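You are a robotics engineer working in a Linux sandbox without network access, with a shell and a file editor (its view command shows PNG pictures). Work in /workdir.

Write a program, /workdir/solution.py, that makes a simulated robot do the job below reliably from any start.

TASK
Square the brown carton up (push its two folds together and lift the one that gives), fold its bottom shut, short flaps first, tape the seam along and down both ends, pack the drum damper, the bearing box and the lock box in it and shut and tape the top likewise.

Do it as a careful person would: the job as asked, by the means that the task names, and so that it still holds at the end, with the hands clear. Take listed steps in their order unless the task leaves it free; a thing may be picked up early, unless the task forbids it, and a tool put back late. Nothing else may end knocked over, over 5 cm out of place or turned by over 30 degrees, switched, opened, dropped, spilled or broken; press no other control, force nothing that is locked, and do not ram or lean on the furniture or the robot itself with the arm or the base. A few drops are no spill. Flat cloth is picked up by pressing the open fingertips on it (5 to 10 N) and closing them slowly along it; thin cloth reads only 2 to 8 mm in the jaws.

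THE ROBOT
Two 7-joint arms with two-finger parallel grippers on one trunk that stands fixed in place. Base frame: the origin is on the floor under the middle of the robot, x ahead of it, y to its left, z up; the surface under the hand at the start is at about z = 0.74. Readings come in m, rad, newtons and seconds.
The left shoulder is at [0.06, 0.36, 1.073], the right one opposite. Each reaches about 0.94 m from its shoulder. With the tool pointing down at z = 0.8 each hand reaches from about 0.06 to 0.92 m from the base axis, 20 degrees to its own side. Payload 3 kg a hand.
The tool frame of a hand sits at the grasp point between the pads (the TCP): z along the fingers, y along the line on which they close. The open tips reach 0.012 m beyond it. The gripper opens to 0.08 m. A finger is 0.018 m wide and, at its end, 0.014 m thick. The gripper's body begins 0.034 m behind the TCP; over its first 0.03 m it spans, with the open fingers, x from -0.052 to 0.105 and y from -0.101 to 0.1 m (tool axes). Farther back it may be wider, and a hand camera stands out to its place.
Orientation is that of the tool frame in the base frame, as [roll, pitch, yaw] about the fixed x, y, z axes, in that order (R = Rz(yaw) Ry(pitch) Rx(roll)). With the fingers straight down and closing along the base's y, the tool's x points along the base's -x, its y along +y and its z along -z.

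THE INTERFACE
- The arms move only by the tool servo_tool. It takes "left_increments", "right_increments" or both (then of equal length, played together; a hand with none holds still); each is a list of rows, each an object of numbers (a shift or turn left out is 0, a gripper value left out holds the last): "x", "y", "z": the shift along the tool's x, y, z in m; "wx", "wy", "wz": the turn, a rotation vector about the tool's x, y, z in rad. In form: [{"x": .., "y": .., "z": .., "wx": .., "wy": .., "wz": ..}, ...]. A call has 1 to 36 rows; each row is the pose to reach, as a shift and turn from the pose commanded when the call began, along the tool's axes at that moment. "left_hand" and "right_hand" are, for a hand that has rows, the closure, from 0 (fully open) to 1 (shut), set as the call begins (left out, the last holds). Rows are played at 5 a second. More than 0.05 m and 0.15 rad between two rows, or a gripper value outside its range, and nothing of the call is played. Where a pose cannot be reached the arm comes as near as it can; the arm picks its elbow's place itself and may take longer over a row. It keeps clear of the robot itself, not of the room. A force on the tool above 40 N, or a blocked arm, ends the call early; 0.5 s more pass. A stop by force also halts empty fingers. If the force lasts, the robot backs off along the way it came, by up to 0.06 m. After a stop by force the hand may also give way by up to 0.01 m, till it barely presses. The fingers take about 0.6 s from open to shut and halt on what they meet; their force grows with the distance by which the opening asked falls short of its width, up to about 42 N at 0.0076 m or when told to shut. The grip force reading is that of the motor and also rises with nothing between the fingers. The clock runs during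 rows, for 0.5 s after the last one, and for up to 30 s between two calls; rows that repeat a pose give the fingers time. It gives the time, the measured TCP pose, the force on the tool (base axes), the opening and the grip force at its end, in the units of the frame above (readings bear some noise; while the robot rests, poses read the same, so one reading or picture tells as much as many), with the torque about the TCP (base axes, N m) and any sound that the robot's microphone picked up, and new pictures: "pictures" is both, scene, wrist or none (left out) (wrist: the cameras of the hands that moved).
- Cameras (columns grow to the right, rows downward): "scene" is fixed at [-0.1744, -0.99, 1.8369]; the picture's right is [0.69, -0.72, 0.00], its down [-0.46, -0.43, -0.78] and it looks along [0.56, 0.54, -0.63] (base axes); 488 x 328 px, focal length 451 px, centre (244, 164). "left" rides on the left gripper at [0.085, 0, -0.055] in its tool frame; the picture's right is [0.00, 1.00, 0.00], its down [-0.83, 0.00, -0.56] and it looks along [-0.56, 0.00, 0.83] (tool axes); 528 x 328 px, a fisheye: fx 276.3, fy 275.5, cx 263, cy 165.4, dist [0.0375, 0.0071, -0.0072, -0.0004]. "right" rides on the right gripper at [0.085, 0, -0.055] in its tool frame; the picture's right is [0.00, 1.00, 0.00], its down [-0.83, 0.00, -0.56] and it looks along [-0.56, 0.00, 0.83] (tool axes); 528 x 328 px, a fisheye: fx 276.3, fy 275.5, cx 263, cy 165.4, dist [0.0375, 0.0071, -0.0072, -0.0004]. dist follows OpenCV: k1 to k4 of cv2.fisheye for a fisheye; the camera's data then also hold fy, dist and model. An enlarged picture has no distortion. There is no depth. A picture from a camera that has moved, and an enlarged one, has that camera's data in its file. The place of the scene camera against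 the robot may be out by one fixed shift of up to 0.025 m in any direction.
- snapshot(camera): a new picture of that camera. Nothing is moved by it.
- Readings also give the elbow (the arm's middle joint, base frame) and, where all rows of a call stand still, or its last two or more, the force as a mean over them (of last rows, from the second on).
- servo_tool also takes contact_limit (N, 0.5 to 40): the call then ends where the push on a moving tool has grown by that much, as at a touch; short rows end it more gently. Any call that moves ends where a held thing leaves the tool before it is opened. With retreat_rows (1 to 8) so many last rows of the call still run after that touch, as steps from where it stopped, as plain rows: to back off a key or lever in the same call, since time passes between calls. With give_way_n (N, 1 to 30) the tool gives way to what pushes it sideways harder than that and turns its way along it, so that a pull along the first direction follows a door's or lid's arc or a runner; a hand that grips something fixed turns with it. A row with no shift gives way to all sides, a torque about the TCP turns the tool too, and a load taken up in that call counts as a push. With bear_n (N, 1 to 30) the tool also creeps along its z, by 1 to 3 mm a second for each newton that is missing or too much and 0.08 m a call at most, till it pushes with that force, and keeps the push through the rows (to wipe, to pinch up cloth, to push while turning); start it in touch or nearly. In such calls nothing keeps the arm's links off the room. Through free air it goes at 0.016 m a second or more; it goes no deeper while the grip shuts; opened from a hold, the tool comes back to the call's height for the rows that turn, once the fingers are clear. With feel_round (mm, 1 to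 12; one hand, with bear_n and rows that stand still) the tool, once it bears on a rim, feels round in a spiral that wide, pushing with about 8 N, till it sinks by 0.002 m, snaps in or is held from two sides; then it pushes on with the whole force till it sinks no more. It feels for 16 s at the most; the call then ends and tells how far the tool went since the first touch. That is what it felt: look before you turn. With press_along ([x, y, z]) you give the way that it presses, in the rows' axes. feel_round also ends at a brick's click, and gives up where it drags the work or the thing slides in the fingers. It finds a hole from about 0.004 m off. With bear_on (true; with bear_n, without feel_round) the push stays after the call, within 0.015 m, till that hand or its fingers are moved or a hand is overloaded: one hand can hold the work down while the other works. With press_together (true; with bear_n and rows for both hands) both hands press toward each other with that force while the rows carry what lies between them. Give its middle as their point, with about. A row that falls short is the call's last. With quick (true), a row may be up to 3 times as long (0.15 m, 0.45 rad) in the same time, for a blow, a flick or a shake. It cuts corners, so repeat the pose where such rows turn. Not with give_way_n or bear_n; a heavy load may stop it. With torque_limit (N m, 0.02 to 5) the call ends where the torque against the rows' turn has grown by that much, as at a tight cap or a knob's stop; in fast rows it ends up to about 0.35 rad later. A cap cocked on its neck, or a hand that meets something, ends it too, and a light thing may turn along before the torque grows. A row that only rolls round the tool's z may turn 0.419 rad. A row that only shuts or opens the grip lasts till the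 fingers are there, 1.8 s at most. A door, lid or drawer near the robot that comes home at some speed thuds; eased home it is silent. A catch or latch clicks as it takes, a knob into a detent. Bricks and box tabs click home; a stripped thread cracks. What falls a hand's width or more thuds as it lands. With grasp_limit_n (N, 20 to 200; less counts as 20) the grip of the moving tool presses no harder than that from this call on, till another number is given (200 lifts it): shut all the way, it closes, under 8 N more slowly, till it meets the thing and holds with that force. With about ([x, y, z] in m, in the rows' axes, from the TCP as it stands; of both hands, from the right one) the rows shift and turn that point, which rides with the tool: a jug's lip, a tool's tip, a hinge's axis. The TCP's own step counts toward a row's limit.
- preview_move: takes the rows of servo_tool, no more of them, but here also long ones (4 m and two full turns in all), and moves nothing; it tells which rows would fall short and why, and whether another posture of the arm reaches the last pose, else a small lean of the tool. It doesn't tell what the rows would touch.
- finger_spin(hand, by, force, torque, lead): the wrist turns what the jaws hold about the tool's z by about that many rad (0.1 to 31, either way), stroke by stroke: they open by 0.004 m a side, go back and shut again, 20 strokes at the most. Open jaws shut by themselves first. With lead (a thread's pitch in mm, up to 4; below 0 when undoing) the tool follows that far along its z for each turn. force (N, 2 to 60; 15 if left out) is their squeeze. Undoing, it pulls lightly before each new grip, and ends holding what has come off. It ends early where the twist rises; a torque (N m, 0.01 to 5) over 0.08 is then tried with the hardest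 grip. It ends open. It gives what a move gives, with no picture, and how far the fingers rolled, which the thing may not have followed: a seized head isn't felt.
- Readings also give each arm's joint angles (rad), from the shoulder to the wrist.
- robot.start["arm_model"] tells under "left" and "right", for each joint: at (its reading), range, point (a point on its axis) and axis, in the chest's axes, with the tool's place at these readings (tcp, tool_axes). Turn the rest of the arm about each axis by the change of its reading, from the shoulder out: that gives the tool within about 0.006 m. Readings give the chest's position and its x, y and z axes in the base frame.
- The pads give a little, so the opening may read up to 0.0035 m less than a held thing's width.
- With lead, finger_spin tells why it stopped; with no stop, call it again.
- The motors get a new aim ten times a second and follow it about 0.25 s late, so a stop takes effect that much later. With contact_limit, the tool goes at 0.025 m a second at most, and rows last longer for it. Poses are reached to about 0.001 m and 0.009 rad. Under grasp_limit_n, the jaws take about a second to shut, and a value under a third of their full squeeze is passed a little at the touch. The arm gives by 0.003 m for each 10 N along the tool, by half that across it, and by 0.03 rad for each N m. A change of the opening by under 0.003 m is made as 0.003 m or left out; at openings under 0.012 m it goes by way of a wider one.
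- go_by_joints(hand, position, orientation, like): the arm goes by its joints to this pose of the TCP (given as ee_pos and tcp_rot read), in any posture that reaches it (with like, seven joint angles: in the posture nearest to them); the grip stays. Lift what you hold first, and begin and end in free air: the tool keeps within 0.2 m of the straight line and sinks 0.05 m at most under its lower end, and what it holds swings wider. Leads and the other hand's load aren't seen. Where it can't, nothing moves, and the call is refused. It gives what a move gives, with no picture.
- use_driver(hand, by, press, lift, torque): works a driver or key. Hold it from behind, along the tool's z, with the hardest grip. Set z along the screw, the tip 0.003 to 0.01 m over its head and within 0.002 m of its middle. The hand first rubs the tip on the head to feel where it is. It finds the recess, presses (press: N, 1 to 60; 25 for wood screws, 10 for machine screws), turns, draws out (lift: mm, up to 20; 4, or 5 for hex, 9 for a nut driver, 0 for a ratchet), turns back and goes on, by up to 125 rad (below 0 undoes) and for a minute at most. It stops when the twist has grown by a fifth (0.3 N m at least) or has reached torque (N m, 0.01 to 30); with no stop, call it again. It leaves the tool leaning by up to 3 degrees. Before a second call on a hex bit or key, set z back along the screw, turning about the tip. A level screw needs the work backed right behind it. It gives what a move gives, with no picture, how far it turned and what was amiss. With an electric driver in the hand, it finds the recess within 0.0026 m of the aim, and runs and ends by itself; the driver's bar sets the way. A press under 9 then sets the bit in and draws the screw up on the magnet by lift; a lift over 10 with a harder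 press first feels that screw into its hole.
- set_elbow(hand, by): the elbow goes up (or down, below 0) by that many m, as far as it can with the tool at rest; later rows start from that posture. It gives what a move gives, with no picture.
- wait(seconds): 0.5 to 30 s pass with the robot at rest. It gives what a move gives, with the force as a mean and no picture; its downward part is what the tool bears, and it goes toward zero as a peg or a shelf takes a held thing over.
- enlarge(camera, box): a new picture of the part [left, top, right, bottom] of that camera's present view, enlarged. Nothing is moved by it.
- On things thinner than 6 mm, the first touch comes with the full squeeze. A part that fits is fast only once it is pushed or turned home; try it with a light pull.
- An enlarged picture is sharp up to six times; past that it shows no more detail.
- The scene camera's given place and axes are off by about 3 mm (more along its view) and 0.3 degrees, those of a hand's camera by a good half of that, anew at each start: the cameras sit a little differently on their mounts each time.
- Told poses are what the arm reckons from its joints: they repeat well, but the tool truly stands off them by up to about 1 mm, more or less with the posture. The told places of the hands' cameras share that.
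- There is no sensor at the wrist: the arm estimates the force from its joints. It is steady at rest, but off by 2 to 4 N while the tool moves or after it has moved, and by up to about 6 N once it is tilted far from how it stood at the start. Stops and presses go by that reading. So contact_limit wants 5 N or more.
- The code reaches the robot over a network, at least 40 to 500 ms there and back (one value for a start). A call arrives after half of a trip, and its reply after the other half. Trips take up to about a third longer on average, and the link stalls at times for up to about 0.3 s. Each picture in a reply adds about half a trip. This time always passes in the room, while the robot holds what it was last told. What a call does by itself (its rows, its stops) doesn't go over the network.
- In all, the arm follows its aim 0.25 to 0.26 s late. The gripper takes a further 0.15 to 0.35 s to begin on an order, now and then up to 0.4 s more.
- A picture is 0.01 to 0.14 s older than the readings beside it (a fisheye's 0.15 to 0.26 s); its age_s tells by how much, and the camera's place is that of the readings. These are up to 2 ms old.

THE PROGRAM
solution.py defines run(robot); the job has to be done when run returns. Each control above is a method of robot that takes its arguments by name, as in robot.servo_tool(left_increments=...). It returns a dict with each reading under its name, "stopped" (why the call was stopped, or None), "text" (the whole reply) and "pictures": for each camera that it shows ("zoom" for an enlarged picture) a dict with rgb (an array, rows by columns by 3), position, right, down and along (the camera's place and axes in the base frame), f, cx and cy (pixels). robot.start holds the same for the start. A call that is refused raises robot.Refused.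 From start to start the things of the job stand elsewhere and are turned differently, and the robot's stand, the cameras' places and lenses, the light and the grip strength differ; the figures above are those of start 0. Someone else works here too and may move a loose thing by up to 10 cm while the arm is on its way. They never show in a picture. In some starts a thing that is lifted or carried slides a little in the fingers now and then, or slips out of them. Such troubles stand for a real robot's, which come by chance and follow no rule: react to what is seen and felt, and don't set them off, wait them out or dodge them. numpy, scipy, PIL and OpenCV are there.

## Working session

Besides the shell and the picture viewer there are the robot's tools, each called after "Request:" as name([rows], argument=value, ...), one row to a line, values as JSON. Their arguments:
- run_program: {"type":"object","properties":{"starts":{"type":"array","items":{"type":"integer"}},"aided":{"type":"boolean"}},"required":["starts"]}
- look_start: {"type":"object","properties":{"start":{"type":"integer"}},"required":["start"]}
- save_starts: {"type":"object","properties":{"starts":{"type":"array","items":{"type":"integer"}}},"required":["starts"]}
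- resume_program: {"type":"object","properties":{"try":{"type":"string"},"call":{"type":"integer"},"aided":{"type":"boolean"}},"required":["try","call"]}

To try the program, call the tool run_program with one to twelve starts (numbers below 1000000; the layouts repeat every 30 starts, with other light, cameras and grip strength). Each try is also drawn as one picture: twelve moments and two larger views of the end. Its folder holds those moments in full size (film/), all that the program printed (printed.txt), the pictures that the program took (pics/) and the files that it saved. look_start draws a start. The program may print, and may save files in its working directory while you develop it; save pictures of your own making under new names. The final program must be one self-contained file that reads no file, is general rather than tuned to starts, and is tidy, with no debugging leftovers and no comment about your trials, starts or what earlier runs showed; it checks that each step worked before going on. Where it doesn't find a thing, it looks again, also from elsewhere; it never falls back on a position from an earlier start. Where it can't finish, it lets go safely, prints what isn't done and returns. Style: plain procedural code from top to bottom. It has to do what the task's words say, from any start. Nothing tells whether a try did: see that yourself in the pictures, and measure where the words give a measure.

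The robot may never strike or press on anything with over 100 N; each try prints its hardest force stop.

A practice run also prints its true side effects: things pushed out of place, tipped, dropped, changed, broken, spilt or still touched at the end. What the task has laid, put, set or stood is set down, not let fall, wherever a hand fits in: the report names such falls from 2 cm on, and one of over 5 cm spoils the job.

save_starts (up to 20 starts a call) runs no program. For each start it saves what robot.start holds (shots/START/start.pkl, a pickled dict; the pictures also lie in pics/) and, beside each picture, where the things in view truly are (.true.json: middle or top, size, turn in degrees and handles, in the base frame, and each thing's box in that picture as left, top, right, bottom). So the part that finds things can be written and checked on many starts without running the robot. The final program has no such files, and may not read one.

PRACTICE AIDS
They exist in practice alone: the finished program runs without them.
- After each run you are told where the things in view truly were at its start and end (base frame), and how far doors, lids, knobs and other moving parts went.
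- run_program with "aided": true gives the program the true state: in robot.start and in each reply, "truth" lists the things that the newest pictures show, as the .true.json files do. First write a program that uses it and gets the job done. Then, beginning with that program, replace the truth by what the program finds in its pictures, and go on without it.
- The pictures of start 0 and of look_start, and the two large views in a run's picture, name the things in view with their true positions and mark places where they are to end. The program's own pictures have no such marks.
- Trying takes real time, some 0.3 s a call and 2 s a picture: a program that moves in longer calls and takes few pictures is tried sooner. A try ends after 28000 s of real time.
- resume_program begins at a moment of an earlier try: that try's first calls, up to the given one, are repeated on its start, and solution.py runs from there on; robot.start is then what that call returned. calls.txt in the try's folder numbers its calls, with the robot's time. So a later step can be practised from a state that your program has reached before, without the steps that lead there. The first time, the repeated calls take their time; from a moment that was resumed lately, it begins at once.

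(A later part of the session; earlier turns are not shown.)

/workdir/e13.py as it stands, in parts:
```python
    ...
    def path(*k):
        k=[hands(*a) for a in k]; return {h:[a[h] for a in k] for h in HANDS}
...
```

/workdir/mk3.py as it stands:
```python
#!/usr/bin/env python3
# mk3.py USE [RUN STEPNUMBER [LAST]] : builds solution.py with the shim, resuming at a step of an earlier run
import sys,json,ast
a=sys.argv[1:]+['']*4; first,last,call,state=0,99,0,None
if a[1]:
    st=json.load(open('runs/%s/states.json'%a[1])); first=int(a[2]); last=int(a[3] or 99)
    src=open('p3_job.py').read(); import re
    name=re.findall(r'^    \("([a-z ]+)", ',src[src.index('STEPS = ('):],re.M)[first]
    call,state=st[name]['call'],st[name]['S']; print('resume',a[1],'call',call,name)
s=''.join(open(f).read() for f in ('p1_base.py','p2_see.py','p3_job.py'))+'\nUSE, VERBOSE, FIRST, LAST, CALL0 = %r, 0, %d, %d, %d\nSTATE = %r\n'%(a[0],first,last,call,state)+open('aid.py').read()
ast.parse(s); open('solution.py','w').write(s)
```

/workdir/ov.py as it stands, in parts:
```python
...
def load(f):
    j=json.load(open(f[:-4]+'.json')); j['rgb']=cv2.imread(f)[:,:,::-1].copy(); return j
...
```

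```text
truly, at the start (base frame, m): brown carton middle [0.734, -0.173, 0.742], turned -83.0 degrees; drum damper middle [0.674, 0.031, 0.753], turned 7.0 degrees; brown carton inside top [0.69, -0.178, 0.818], turned -83.0 degrees; bearing box middle [0.631, 0.163, 0.752], turned -90.0 degrees; lock box middle [0.899, 0.088, 0.759], turned -24.0 degrees; brown carton back bottom flap middle [0.663, -0.332, 0.751], turned to 0.0 degrees (shut 90.0, open 0.0); brown carton right bottom flap middle [0.67, -0.361, 0.744], turned to -0.0 degrees (shut 90.0, open 0.0); brown carton back wall middle [0.751, -0.322, 0.751], turned to 178.0 degrees (shut 90.0, open 0.0); brown carton front bottom flap middle [0.646, -0.183, 0.742], turned to 0.0 degrees (shut 90.0, open 0.0); brown carton left bottom flap middle [0.646, -0.153, 0.748], turned to 0.0 degrees (shut 90.0, open 0.0); brown carton right wall middle [0.755, -0.352, 0.744], turned to 2.0 degrees (shut 90.0, open 0.0); brown carton left wall middle [0.731, -0.143, 0.748], turned to 2.0 degrees (shut 90.0, open 0.0); brown carton back top flap middle [0.84, -0.312, 0.751], turned to 0.0 degrees (shut 90.0, open 0.0); brown carton front top flap middle [0.822, -0.163, 0.742], turned to 0.0 degrees (shut 90.0, open 0.0); brown carton left top flap middle [0.815, -0.133, 0.748], turned to 0.0 degrees (shut 90.0, open 0.0); red tape gun middle [0.773, -0.562, 0.769], turned -6.0 degrees
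truly, at the end (base frame, m): brown carton middle [0.655, 0.001, 0.792], turned -2.0 degrees; brown carton front top flap middle [0.654, -0.037, 0.843], turned to 90.2 degrees (shut 90.0, open 0.0); brown carton back top flap middle [0.656, -0.114, 0.843], turned to 89.9 degrees (shut 90.0, open 0.0); brown carton left top flap middle [0.586, -0.072, 0.839], turned to 89.8 degrees (shut 90.0, open 0.0); brown carton back wall middle [0.655, -0.153, 0.792], turned to 92.1 degrees (shut 90.0, open 0.0); brown carton right top flap middle [0.724, -0.079, 0.839], turned to 89.8 degrees (shut 90.0, open 0.0); brown carton left wall middle [0.548, -0.072, 0.792], turned to 87.9 degrees (shut 90.0, open 0.0)
truly, parts that move: brown carton back bottom flap turns from 90 (shut) to 0 (open) degrees: 0 at the start, 0 to 90.2 on the way, 90 at the end; brown carton right bottom flap turns from 90 (shut) to 0 (open) degrees: -0 at the start, -0 to 118.5 on the way, 89.7 at the end; brown carton back wall turns from 90 (shut) to 0 (open) degrees: 178 at the start, 45 to 178 on the way, 92.1 at the end; brown carton front bottom flap turns from 90 (shut) to 0 (open) degrees: 0 at the start, 0 to 90.3 on the way, 90 at the end; brown carton left bottom flap turns from 90 (shut) to 0 (open) degrees: 0 at the start, 0 to 118.6 on the way, 89.7 at the end; brown carton right wall turns from 90 (shut) to 0 (open) degrees: 2 at the start, 2 to 135 on the way, 87.9 at the end; brown carton left wall turns from 90 (shut) to 0 (open) degrees: 2 at the start, 2 to 135 on the way, 87.9 at the end; brown carton back top flap turns from 90 (shut) to 0 (open) degrees: 0 at the start, -129.2 to 90.3 on the way, 89.9 at the end
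The fingers missed the lock box.
The carton is packed and taped at the bottom and the top.

start 2053: the program ran to its end; ended at 875 s after 396 calls; force stops 0; side effects: bearing box was let fall 4 cm into its place; picture: runs/091_start2053/film.png
truly, at the start (base frame, m): brown carton middle [0.744, -0.111, 0.742], turned -96.0 degrees; drum damper middle [0.643, 0.063, 0.753], turned -1.0 degrees; brown carton inside top [0.7, -0.106, 0.818], turned -96.0 degrees; bearing box middle [0.621, 0.185, 0.752], turned -97.0 degrees; lock box middle [0.759, 0.219, 0.759], turned 8.0 degrees; brown carton back bottom flap middle [0.639, -0.25, 0.751], turned to 0.0 degrees (shut 90.0, open 0.0); brown carton back wall middle [0.728, -0.26, 0.751], turned to 178.0 degrees (shut 90.0, open 0.0); brown carton front bottom flap middle [0.656, -0.101, 0.742], turned to 0.0 degrees (shut 90.0, open 0.0); brown carton left bottom flap middle [0.663, -0.071, 0.748], turned to 0.0 degrees (shut 90.0, open 0.0); brown carton left wall middle [0.747, -0.081, 0.748], turned to 2.0 degrees (shut 90.0, open 0.0); brown carton back top flap middle [0.816, -0.269, 0.751], turned to 0.0 degrees (shut 90.0, open 0.0); brown carton left top flap middle [0.832, -0.09, 0.748], turned to 0.0 degrees (shut 90.0, open 0.0); brown carton front top flap middle [0.832, -0.12, 0.742], turned to 0.0 degrees (shut 90.0, open 0.0)
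truly, at the end (base frame, m): brown carton middle [0.658, -0.005, 0.792], turned -2.0 degrees; brown carton back top flap middle [0.66, -0.121, 0.843], turned to 89.9 degrees (shut 90.0, open 0.0); brown carton front top flap middle [0.657, -0.044, 0.843], turned to 90.2 degrees (shut 90.0, open 0.0); brown carton left top flap middle [0.59, -0.079, 0.839], turned to 89.9 degrees (shut 90.0, open 0.0); brown carton back wall middle [0.659, -0.159, 0.792], turned to 92.1 degrees (shut 90.0, open 0.0); brown carton right top flap middle [0.727, -0.086, 0.839], turned to 89.9 degrees (shut 90.0, open 0.0); brown carton left wall middle [0.552, -0.079, 0.792], turned to 87.9 degrees (shut 90.0, open 0.0); brown carton right wall middle [0.765, -0.086, 0.792], turned to 87.9 degrees (shut 90.0, open 0.0)
truly, parts that move: brown carton back bottom flap turns from 90 (shut) to 0 (open) degrees: 0 at the start, -0.2 to 90.2 on the way, 90 at the end; brown carton back wall turns from 90 (shut) to 0 (open) degrees: 178 at the start, 45 to 178 on the way, 92.1 at the end; brown carton front bottom flap turns from 90 (shut) to 0 (open) degrees: 0 at the start, 0 to 90.3 on the way, 90 at the end; brown carton left bottom flap turns from 90 (shut) to 0 (open) degrees: 0 at the start, 0 to 118.3 on the way, 89.7 at the end; brown carton left wall turns from 90 (shut) to 0 (open) degrees: 2 at the start, 2 to 135 on the way, 87.9 at the end; brown carton back top flap turns from 90 (shut) to 0 (open) degrees: 0 at the start, -132.6 to 90.3 on the way, 89.9 at the end; brown carton left top flap turns from 90 (shut) to 0 (open) degrees: 0 at the start, 0 to 90 on the way, 89.9 at the end; brown carton front top flap turns from 90 (shut) to 0 (open) degrees: 0 at the start, -130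 to 90.3 on the way, 90.2 at the end
The carton is packed and taped at the bottom and the top.

start 2054: the program ran to its end; ended at 853 s after 380 calls; force stops 0; side effects: drum damper was let fall 3 cm into its place; bearing box was let fall 3 cm into its place; picture: runs/091_start2054/film.png
truly, at the start (base frame, m): brown carton middle [0.676, -0.136, 0.742], turned -78.0 degrees; drum damper middle [0.716, 0.013, 0.753], turned -2.0 degrees; brown carton inside top [0.633, -0.146, 0.818], turned -78.0 degrees; bearing box middle [0.657, 0.199, 0.752], turned -57.0 degrees; lock box middle [0.818, 0.191, 0.759], turned -10.0 degrees; brown carton front bottom flap middle [0.589, -0.155, 0.742], turned to 0.0 degrees (shut 90.0, open 0.0); brown carton left bottom flap middle [0.587, -0.125, 0.748], turned to 0.0 degrees (shut 90.0, open 0.0); brown carton back bottom flap middle [0.621, -0.302, 0.751], turned to 0.0 degrees (shut 90.0, open 0.0); brown carton right bottom flap middle [0.631, -0.33, 0.744], turned to -0.0 degrees (shut 90.0, open 0.0); brown carton left wall middle [0.67, -0.107, 0.748], turned to 2.0 degrees (shut 90.0, open 0.0); brown carton back wall middle [0.708, -0.283, 0.751], turned to 178.0 degrees (shut 90.0, open 0.0); brown carton right wall middle [0.714, -0.312, 0.744], turned to 2.0 degrees (shut 90.0, open 0.0); brown carton left top flap middle [0.753, -0.089, 0.748], turned to 0.0 degrees (shut 90.0, open 0.0); brown carton front top flap middle [0.763, -0.118, 0.742], turned to 0.0 degrees (shut 90.0, open 0.0); brown carton back top flap middle [0.795, -0.264, 0.751], turned to 0.0 degrees (shut 90.0, open 0.0)
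truly, at the end (base frame, m): brown carton middle [0.668, -0.003, 0.792], turned -2.0 degrees; brown carton front top flap middle [0.667, -0.041, 0.843], turned to 90.1 degrees (shut 90.0, open 0.0); brown carton back top flap middle [0.668, -0.119, 0.843], turned to 90.0 degrees (shut 90.0, open 0.0); brown carton left top flap middle [0.599, -0.076, 0.839], turned to 89.8 degrees (shut 90.0, open 0.0); brown carton back wall middle [0.667, -0.157, 0.792], turned to 91.8 degrees (shut 90.0, open 0.0); brown carton right top flap middle [0.736, -0.084, 0.839], turned to 89.8 degrees (shut 90.0, open 0.0); brown carton left wall middle [0.561, -0.076, 0.792], turned to 88.2 degrees (shut 90.0, open 0.0); brown carton right wall middle [0.774, -0.084, 0.792], turned to 88.2 degrees (shut 90.0, open 0.0)
truly, parts that move: brown carton front bottom flap turns from 90 (shut) to 0 (open) degrees: 0 at the start, 0 to 90.3 on the way, 90 at the end; brown carton left bottom flap turns from 90 (shut) to 0 (open) degrees: 0 at the start, 0 to 118.5 on the way, 89.7 at the end; brown carton back bottom flap turns from 90 (shut) to 0 (open) degrees: 0 at the start, 0 to 90.3 on the way, 90 at the end; brown carton right bottom flap turns from 90 (shut) to 0 (open) degrees: -0 at the start, -0 to 119.3 on the way, 89.7 at the end; brown carton left wall turns from 90 (shut) to 0 (open) degrees: 2 at the start, 2 to 134.9 on the way, 88.2 at the end; brown carton back wall turns from 90 (shut) to 0 (open) degrees: 178 at the start, 45.1 to 178 on the way, 91.8 at the end; brown carton right wall turns from 90 (shut) to 0 (open) degrees: 2 at the start, 2 to 134.9 on the way, 88.2 at the end; brown carton left top flap turns from 90 (shut) to 0 (open) degrees: 0 at the start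, 0 to 90 on the way, 89.8 at the end
The carton is packed and taped at the bottom and the top.

start 2055: the program ran to its end; ended at 775 s after 401 calls; force stops 0; side effects: drum damper was let fall 3 cm into its place; bearing box was let fall 4 cm into its place; picture: runs/091_start2055/film.png
truly, at the start (base frame, m): drum damper middle [0.674, 0.04, 0.753], turned 9.0 degrees; brown carton inside top [0.731, -0.138, 0.818], turned -126.0 degrees; bearing box middle [0.613, 0.206, 0.752], turned -109.0 degrees; lock box middle [0.718, 0.206, 0.759], turned 1.0 degrees; brown carton back bottom flap middle [0.607, -0.233, 0.751], turned to 0.0 degrees (shut 90.0, open 0.0); brown carton right bottom flap middle [0.592, -0.259, 0.744], turned to -0.0 degrees (shut 90.0, open 0.0); brown carton back wall middle [0.679, -0.285, 0.751], turned to 178.0 degrees (shut 90.0, open 0.0); brown carton front bottom flap middle [0.695, -0.112, 0.742], turned to 0.0 degrees (shut 90.0, open 0.0); brown carton back top flap middle [0.75, -0.338, 0.751], turned to 0.0 degrees (shut 90.0, open 0.0); brown carton left bottom flap middle [0.716, -0.09, 0.748], turned to 0.0 degrees (shut 90.0, open 0.0); brown carton left wall middle [0.785, -0.14, 0.748], turned to 2.0 degrees (shut 90.0, open 0.0); brown carton front top flap middle [0.839, -0.217, 0.742], turned to 0.0 degrees (shut 90.0, open 0.0); brown carton left top flap middle [0.853, -0.19, 0.748], turned to 0.0 degrees (shut 90.0, open 0.0)
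truly, at the end (base frame, m): brown carton middle [0.657, -0.001, 0.792], turned -3.0 degrees; brown carton front top flap middle [0.655, -0.039, 0.843], turned to 90.2 degrees (shut 90.0, open 0.0); brown carton back top flap middle [0.657, -0.116, 0.843], turned to 89.9 degrees (shut 90.0, open 0.0); brown carton left top flap middle [0.587, -0.072, 0.839], turned to 89.9 degrees (shut 90.0, open 0.0); brown carton back wall middle [0.655, -0.154, 0.792], turned to 92.5 degrees (shut 90.0, open 0.0); brown carton right top flap middle [0.725, -0.083, 0.839], turned to 89.9 degrees (shut 90.0, open 0.0); brown carton left wall middle [0.549, -0.072, 0.792], turned to 87.5 degrees (shut 90.0, open 0.0); brown carton right wall middle [0.763, -0.083, 0.792], turned to 87.5 degrees (shut 90.0, open 0.0)
truly, parts that move: brown carton back bottom flap turns from 90 (shut) to 0 (open) degrees: 0 at the start, -0.2 to 90.1 on the way, 90 at the end; brown carton right bottom flap turns from 90 (shut) to 0 (open) degrees: -0 at the start, -0 to 117.7 on the way, 89.7 at the end; brown carton back wall turns from 90 (shut) to 0 (open) degrees: 178 at the start, 45 to 178 on the way, 92.5 at the end; brown carton front bottom flap turns from 90 (shut) to 0 (open) degrees: 0 at the start, 0 to 90.3 on the way, 90 at the end; brown carton back top flap turns from 90 (shut) to 0 (open) degrees: 0 at the start, -131.2 to 90.3 on the way, 89.9 at the end; brown carton left bottom flap turns from 90 (shut) to 0 (open) degrees: 0 at the start, 0 to 117.7 on the way, 89.7 at the end; brown carton left wall turns from 90 (shut) to 0 (open) degrees: 2 at the start, 2 to 135 on the way, 87.5 at the end; brown carton front top flap turns from 90 (shut) to 0 (open) degrees: 0 at the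 start, -129.6 to 90.3 on the way, 90.2 at the end
The carton is packed and taped at the bottom and the top.

start 2056: the program ran to its end; ended at 1175 s after 497 calls; force stops 0; side effects: drum damper was let fall 3 cm into its place; bearing box was let fall 2 cm into its place; picture: runs/091_start2056/film.png
truly, at the start (base frame, m): brown carton middle [0.654, -0.086, 0.742], turned -76.0 degrees; drum damper middle [0.75, 0.08, 0.753], turned 11.0 degrees; brown carton inside top [0.61, -0.097, 0.818], turned -76.0 degrees; bearing box middle [0.649, 0.2, 0.752], turned -95.0 degrees; lock box middle [0.752, 0.232, 0.759], turned -30.0 degrees; brown carton back bottom flap middle [0.603, -0.253, 0.751], turned to 0.0 degrees (shut 90.0, open 0.0); brown carton back wall middle [0.69, -0.231, 0.751], turned to 178.0 degrees (shut 90.0, open 0.0); brown carton front bottom flap middle [0.567, -0.107, 0.742], turned to 0.0 degrees (shut 90.0, open 0.0); brown carton left bottom flap middle [0.564, -0.077, 0.748], turned to 0.0 degrees (shut 90.0, open 0.0); brown carton back top flap middle [0.776, -0.21, 0.751], turned to 0.0 degrees (shut 90.0, open 0.0); brown carton left wall middle [0.646, -0.057, 0.748], turned to 2.0 degrees (shut 90.0, open 0.0); brown carton front top flap middle [0.74, -0.064, 0.742], turned to 0.0 degrees (shut 90.0, open 0.0); brown carton left top flap middle [0.729, -0.036, 0.748], turned to 0.0 degrees (shut 90.0, open 0.0)
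truly, at the end (base frame, m): brown carton middle [0.657, -0.006, 0.792], turned -2.0 degrees; brown carton back top flap middle [0.659, -0.122, 0.843], turned to 89.9 degrees (shut 90.0, open 0.0); brown carton front top flap middle [0.656, -0.044, 0.843], turned to 90.2 degrees (shut 90.0, open 0.0); brown carton left top flap middle [0.588, -0.08, 0.839], turned to 89.9 degrees (shut 90.0, open 0.0); brown carton back wall middle [0.658, -0.16, 0.792], turned to 92.0 degrees (shut 90.0, open 0.0); brown carton right top flap middle [0.726, -0.086, 0.839], turned to 89.9 degrees (shut 90.0, open 0.0); brown carton left wall middle [0.55, -0.08, 0.792], turned to 88.0 degrees (shut 90.0, open 0.0); brown carton right wall middle [0.764, -0.086, 0.792], turned to 88.0 degrees (shut 90.0, open 0.0)
truly, parts that move: brown carton back bottom flap turns from 90 (shut) to 0 (open) degrees: 0 at the start, 0 to 90.2 on the way, 90 at the end; brown carton back wall turns from 90 (shut) to 0 (open) degrees: 178 at the start, 45 to 178 on the way, 92 at the end; brown carton front bottom flap turns from 90 (shut) to 0 (open) degrees: 0 at the start, 0 to 90.3 on the way, 90 at the end; brown carton left bottom flap turns from 90 (shut) to 0 (open) degrees: 0 at the start, 0 to 118.3 on the way, 89.7 at the end; brown carton back top flap turns from 90 (shut) to 0 (open) degrees: 0 at the start, -132.3 to 90.2 on the way, 89.9 at the end; brown carton left wall turns from 90 (shut) to 0 (open) degrees: 2 at the start, 2 to 135 on the way, 88 at the end; brown carton front top flap turns from 90 (shut) to 0 (open) degrees: 0 at the start, -129.4 to 90.3 on the way, 90.2 at the end; brown carton left top flap turns from 90 (shut) to 0 (open) degrees: 0 at the start, 0 to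 90 on the way, 89.9 at the end
The bottom needs another strip.
The carton is packed and taped at the bottom and the top.

start 2057: the program ran to its end; ended at 993 s after 510 calls; force stops 0; side effects: drum damper was let fall 3 cm into its place; bearing box was let fall 3 cm into its place; lock box was let fall 2 cm into its place; picture: runs/091_start2057/film.png
truly, at the start (base frame, m): brown carton middle [0.719, -0.174, 0.742], turned -78.0 degrees; drum damper middle [0.754, 0.09, 0.753], turned 17.0 degrees; brown carton inside top [0.675, -0.184, 0.818], turned -78.0 degrees; bearing box middle [0.706, 0.2, 0.752], turned -96.0 degrees; lock box middle [0.886, 0.18, 0.759], turned -8.0 degrees; brown carton back bottom flap middle [0.664, -0.339, 0.751], turned to 0.0 degrees (shut 90.0, open 0.0); brown carton front bottom flap middle [0.632, -0.193, 0.742], turned to 0.0 degrees (shut 90.0, open 0.0); brown carton right bottom flap middle [0.674, -0.368, 0.744], turned to -0.0 degrees (shut 90.0, open 0.0); brown carton left bottom flap middle [0.629, -0.163, 0.748], turned to 0.0 degrees (shut 90.0, open 0.0); brown carton back wall middle [0.751, -0.32, 0.751], turned to 178.0 degrees (shut 90.0, open 0.0); brown carton right wall middle [0.757, -0.35, 0.744], turned to 2.0 degrees (shut 90.0, open 0.0); brown carton left wall middle [0.712, -0.145, 0.748], turned to 2.0 degrees (shut 90.0, open 0.0); brown carton back top flap middle [0.838, -0.302, 0.751], turned to 0.0 degrees (shut 90.0, open 0.0); red tape gun middle [0.736, -0.541, 0.769], turned 3.0 degrees; brown carton right top flap middle [0.84, -0.332, 0.744], turned to -0.0 degrees (shut 90.0, open 0.0); brown carton left top flap middle [0.795, -0.126, 0.748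], turned to 0.0 degrees (shut 90.0, open 0.0)
truly, at the end (base frame, m): brown carton middle [0.659, -0.004, 0.792], turned -3.0 degrees; brown carton front top flap middle [0.658, -0.042, 0.843], turned to 90.2 degrees (shut 90.0, open 0.0); brown carton back top flap middle [0.659, -0.119, 0.843], turned to 89.9 degrees (shut 90.0, open 0.0); brown carton left top flap middle [0.59, -0.076, 0.839], turned to 89.9 degrees (shut 90.0, open 0.0); brown carton back wall middle [0.657, -0.158, 0.792], turned to 91.9 degrees (shut 90.0, open 0.0); brown carton right top flap middle [0.727, -0.085, 0.839], turned to 89.9 degrees (shut 90.0, open 0.0); brown carton left wall middle [0.552, -0.076, 0.792], turned to 88.1 degrees (shut 90.0, open 0.0); brown carton right wall middle [0.765, -0.086, 0.792], turned to 88.1 degrees (shut 90.0, open 0.0)
truly, parts that move: brown carton back bottom flap turns from 90 (shut) to 0 (open) degrees: 0 at the start, -0.3 to 90.3 on the way, 90 at the end; brown carton front bottom flap turns from 90 (shut) to 0 (open) degrees: 0 at the start, 0 to 90.3 on the way, 90 at the end; brown carton right bottom flap turns from 90 (shut) to 0 (open) degrees: -0 at the start, -0 to 118.8 on the way, 89.7 at the end; brown carton left bottom flap turns from 90 (shut) to 0 (open) degrees: 0 at the start, 0 to 119.5 on the way, 89.7 at the end; brown carton back wall turns from 90 (shut) to 0 (open) degrees: 178 at the start, 45 to 178 on the way, 91.9 at the end; brown carton right wall turns from 90 (shut) to 0 (open) degrees: 2 at the start, 2 to 135 on the way, 88.1 at the end; brown carton left wall turns from 90 (shut) to 0 (open) degrees: 2 at the start, 2 to 135 on the way, 88.1 at the end; brown carton back top flap turns from 90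 (shut) to 0 (open) degrees: 0 at the start, -129.7 to 90.3 on the way, 89.9 at the end
The bottom needs another strip.
The carton is packed and taped at the bottom and the top.
```

```bash
cd /workdir; cat > v/verify3.py <<'EOF'
import sys, glob, json, os, cv2, numpy as np
run=sys.argv[1]; out=sys.argv[2]; starts=sys.argv[3:]; N=150
rows=[]
for s in starts:
    d=f'runs/{run}_start{s}/pics'
    fs=sorted(glob.glob(d+'/*.png'),key=lambda f:int(os.path.basename(f).split('_')[0]))
    info=[(f,json.load(open(f[:-4]+'.json'))) for f in fs if 'scene' not in f]
    ends=[]
    for i,(f,j) in enumerate(info[:-1]):
        p=np.array(j['position']); q=np.array(info[i+1][1]['position'])
        if 'left' in f and 'right' in info[i+1][0] and p[0]<0.5 and q[0]>0.82 and abs(p[1]-q[1])<0.1 and p[2]<1.06: ends.append(i)
    pick=[]
    for i in ends[-3:]: pick+= [info[i-1][0],info[i][0],info[i+1][0]]
    ims=[]
    for f in pick:
        im=cv2.resize(cv2.imread(f)[30:270,144:384],(N,N),interpolation=cv2.INTER_AREA); im=np.uint8(255*(im/255.)**0.8)
        cv2.putText(im,f'{s} '+os.path.basename(f)[:5],(3,12),0,0.4,(0,255,255),1); ims.append(im)
    while len(ims)<9: ims.insert(0,np.zeros((N,N,3),np.uint8))
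    if len(ends)!=2: print(s,len(ends))
    rows.append(np.hstack(ims))
cv2.imwrite(out,np.vstack(rows))
EOF
python3 v/verify3.py 091 v/a.png $(seq 2046 2057); python3 v/verify2.py 091 v/c.png $(seq 2046 2057) >/dev/null; grep -l "another strip" runs/08[1-9]*/printed.txt runs/09*/printed.txt
```

```text
2048 3
2051 3
2056 3
2057 3
runs/087_start2032/printed.txt
runs/090_start2038/printed.txt
runs/091_start2048/printed.txt
runs/091_start2051/printed.txt
runs/091_start2056/printed.txt
runs/091_start2057/printed.txt
```

View /workdir/v/a.png

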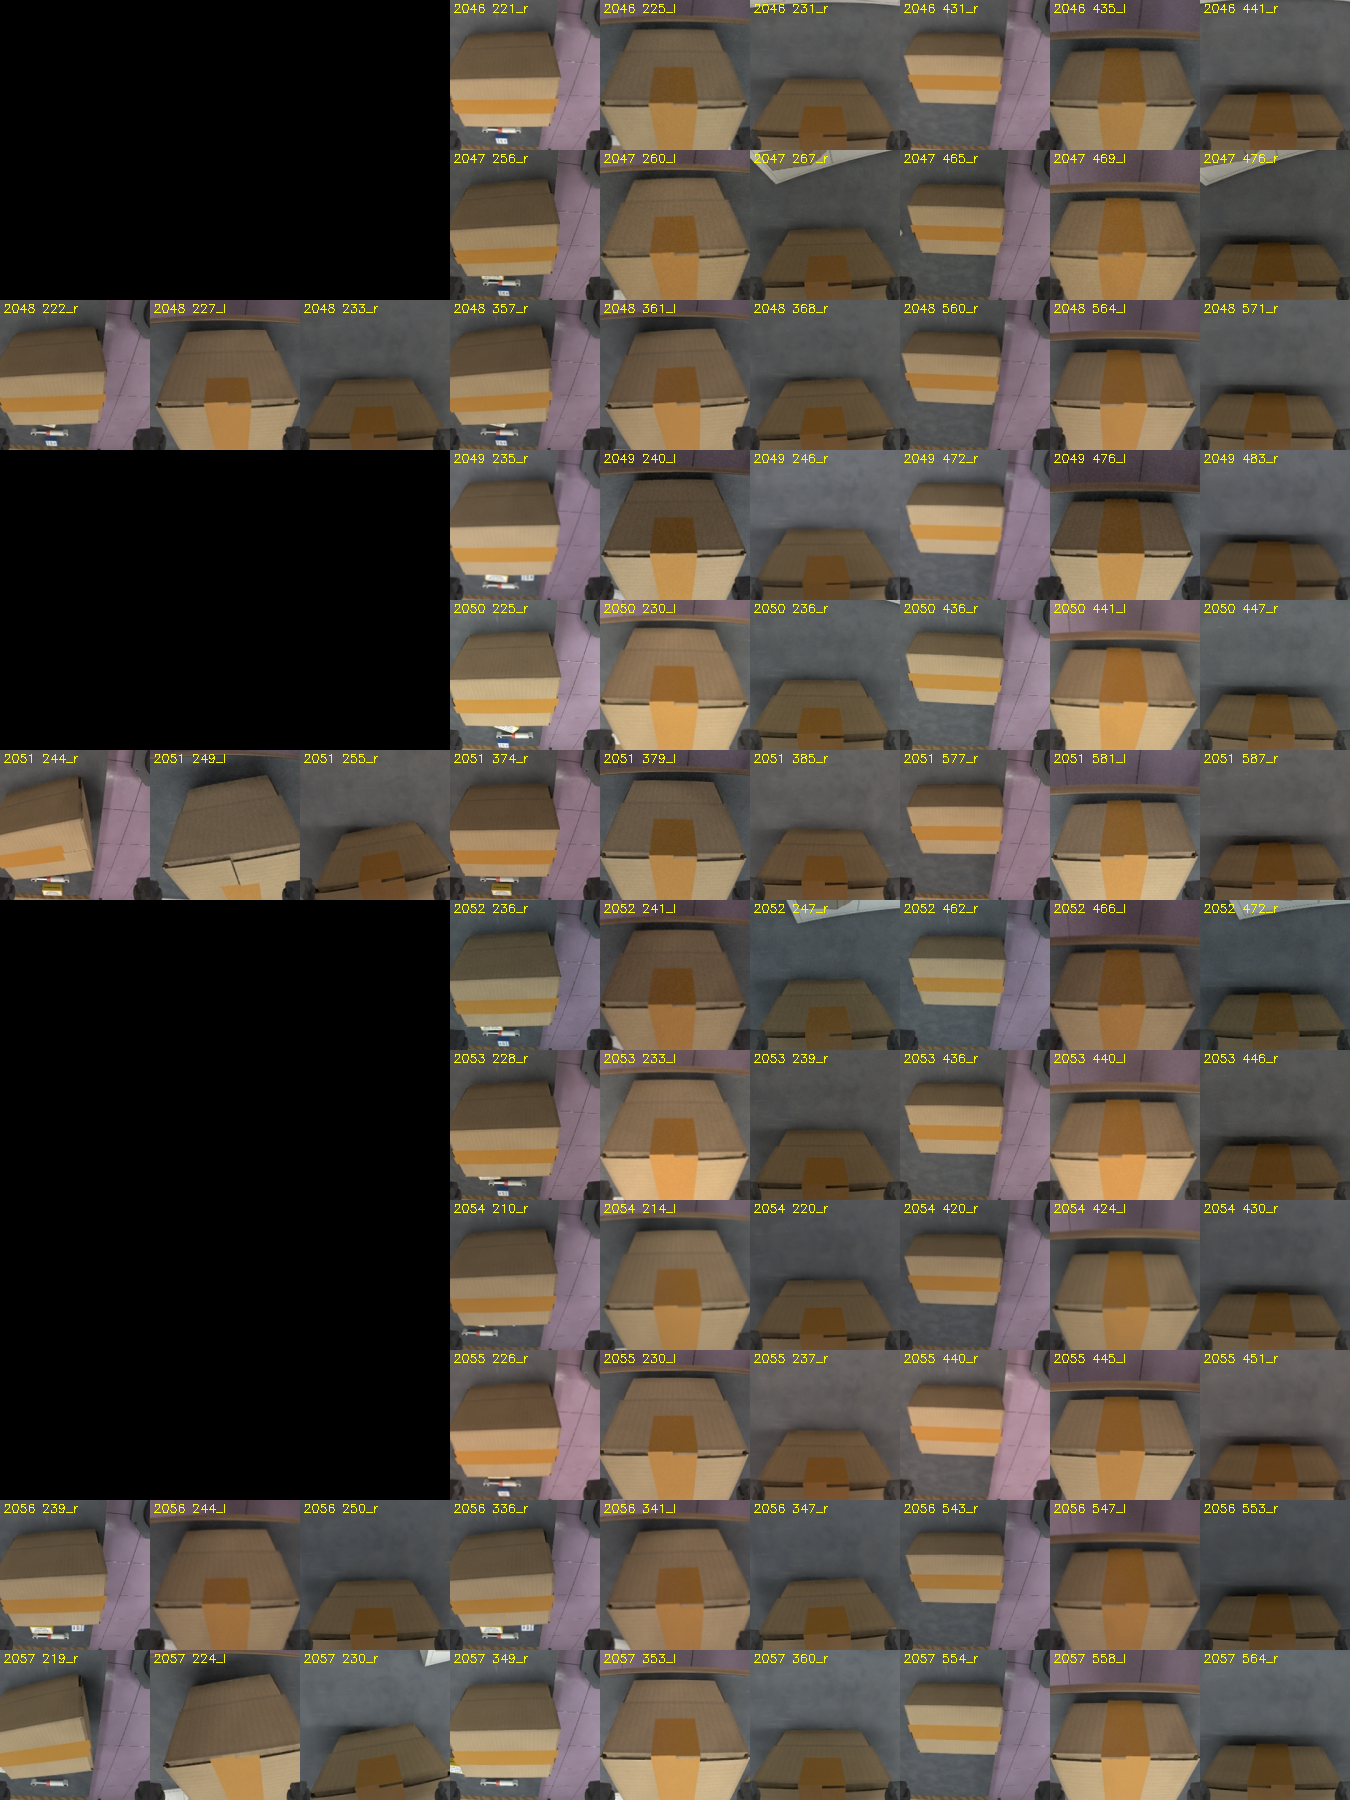

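View /workdir/v/c.png

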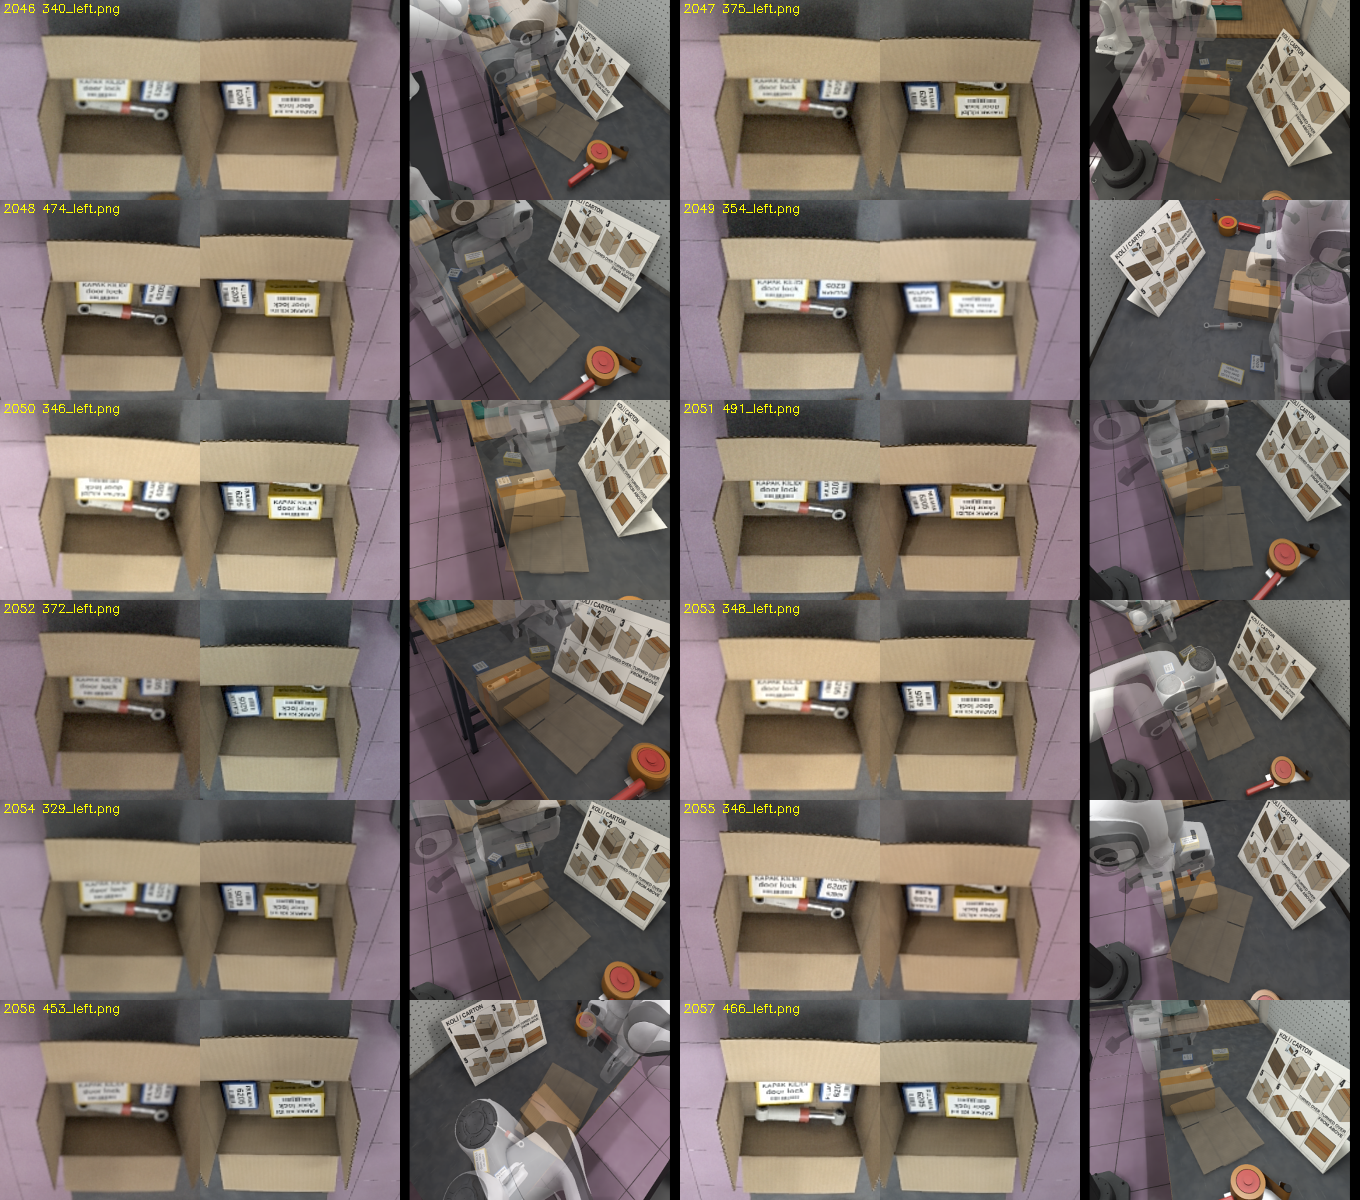

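```bash
cd /workdir; python3 v/verify3.py 084 v/b.png 2010 2011 2012 2014 2015 2016 2017 2018 2019 2020 2021; cat v/cut.py | head -30; python3 mk3.py all; echo "LAST = 6" >> solution.py
```

```text
import sys,re,glob
for d in sorted(sum([glob.glob('runs/%s_*'%a) for a in sys.argv[1:]],[])):
    L=[l for l in open(d+'/moves.txt') if ' roll:' in l]
    def P(l):
        F=eval(re.search(r'F(\[.*?\])',l)[1]); w=float(re.search(r' w([\d.]+)',l)[1]); a=eval(re.search(r'aim (\[.*?\])',l)[1]); g=eval(re.search(r'lag (\[.*?\])',l)[1])
        return dict(F=F,w=w,a=a,g=g,s=''.join(x[0] for x in re.findall(r'rip|snap',l)))
    R=[P(l) for l in L]
    for i,r in enumerate(R):
        if r['a'][1]==-12 and (i==0 or R[i-1]['a'][1]!=-12):
            j=i
            while j<len(R) and R[j]['a'][0]<0: j+=1
            seg=R[i:j]; f=r
            print(d[5:].replace('_start','/'),' '.join('%d:%.0f/%.0f/%d%s'%(-x['a'][0],x['F'][0]-f['F'][0],x['g'][0]-f['g'][0],round((x['w']-f['w'])*1e4),x['s']) + ('|' if k+1<len(seg) and seg[k+1]['a'][1]!=x['a'][1] else '') for k,x in enumerate(seg) if k>1))
```

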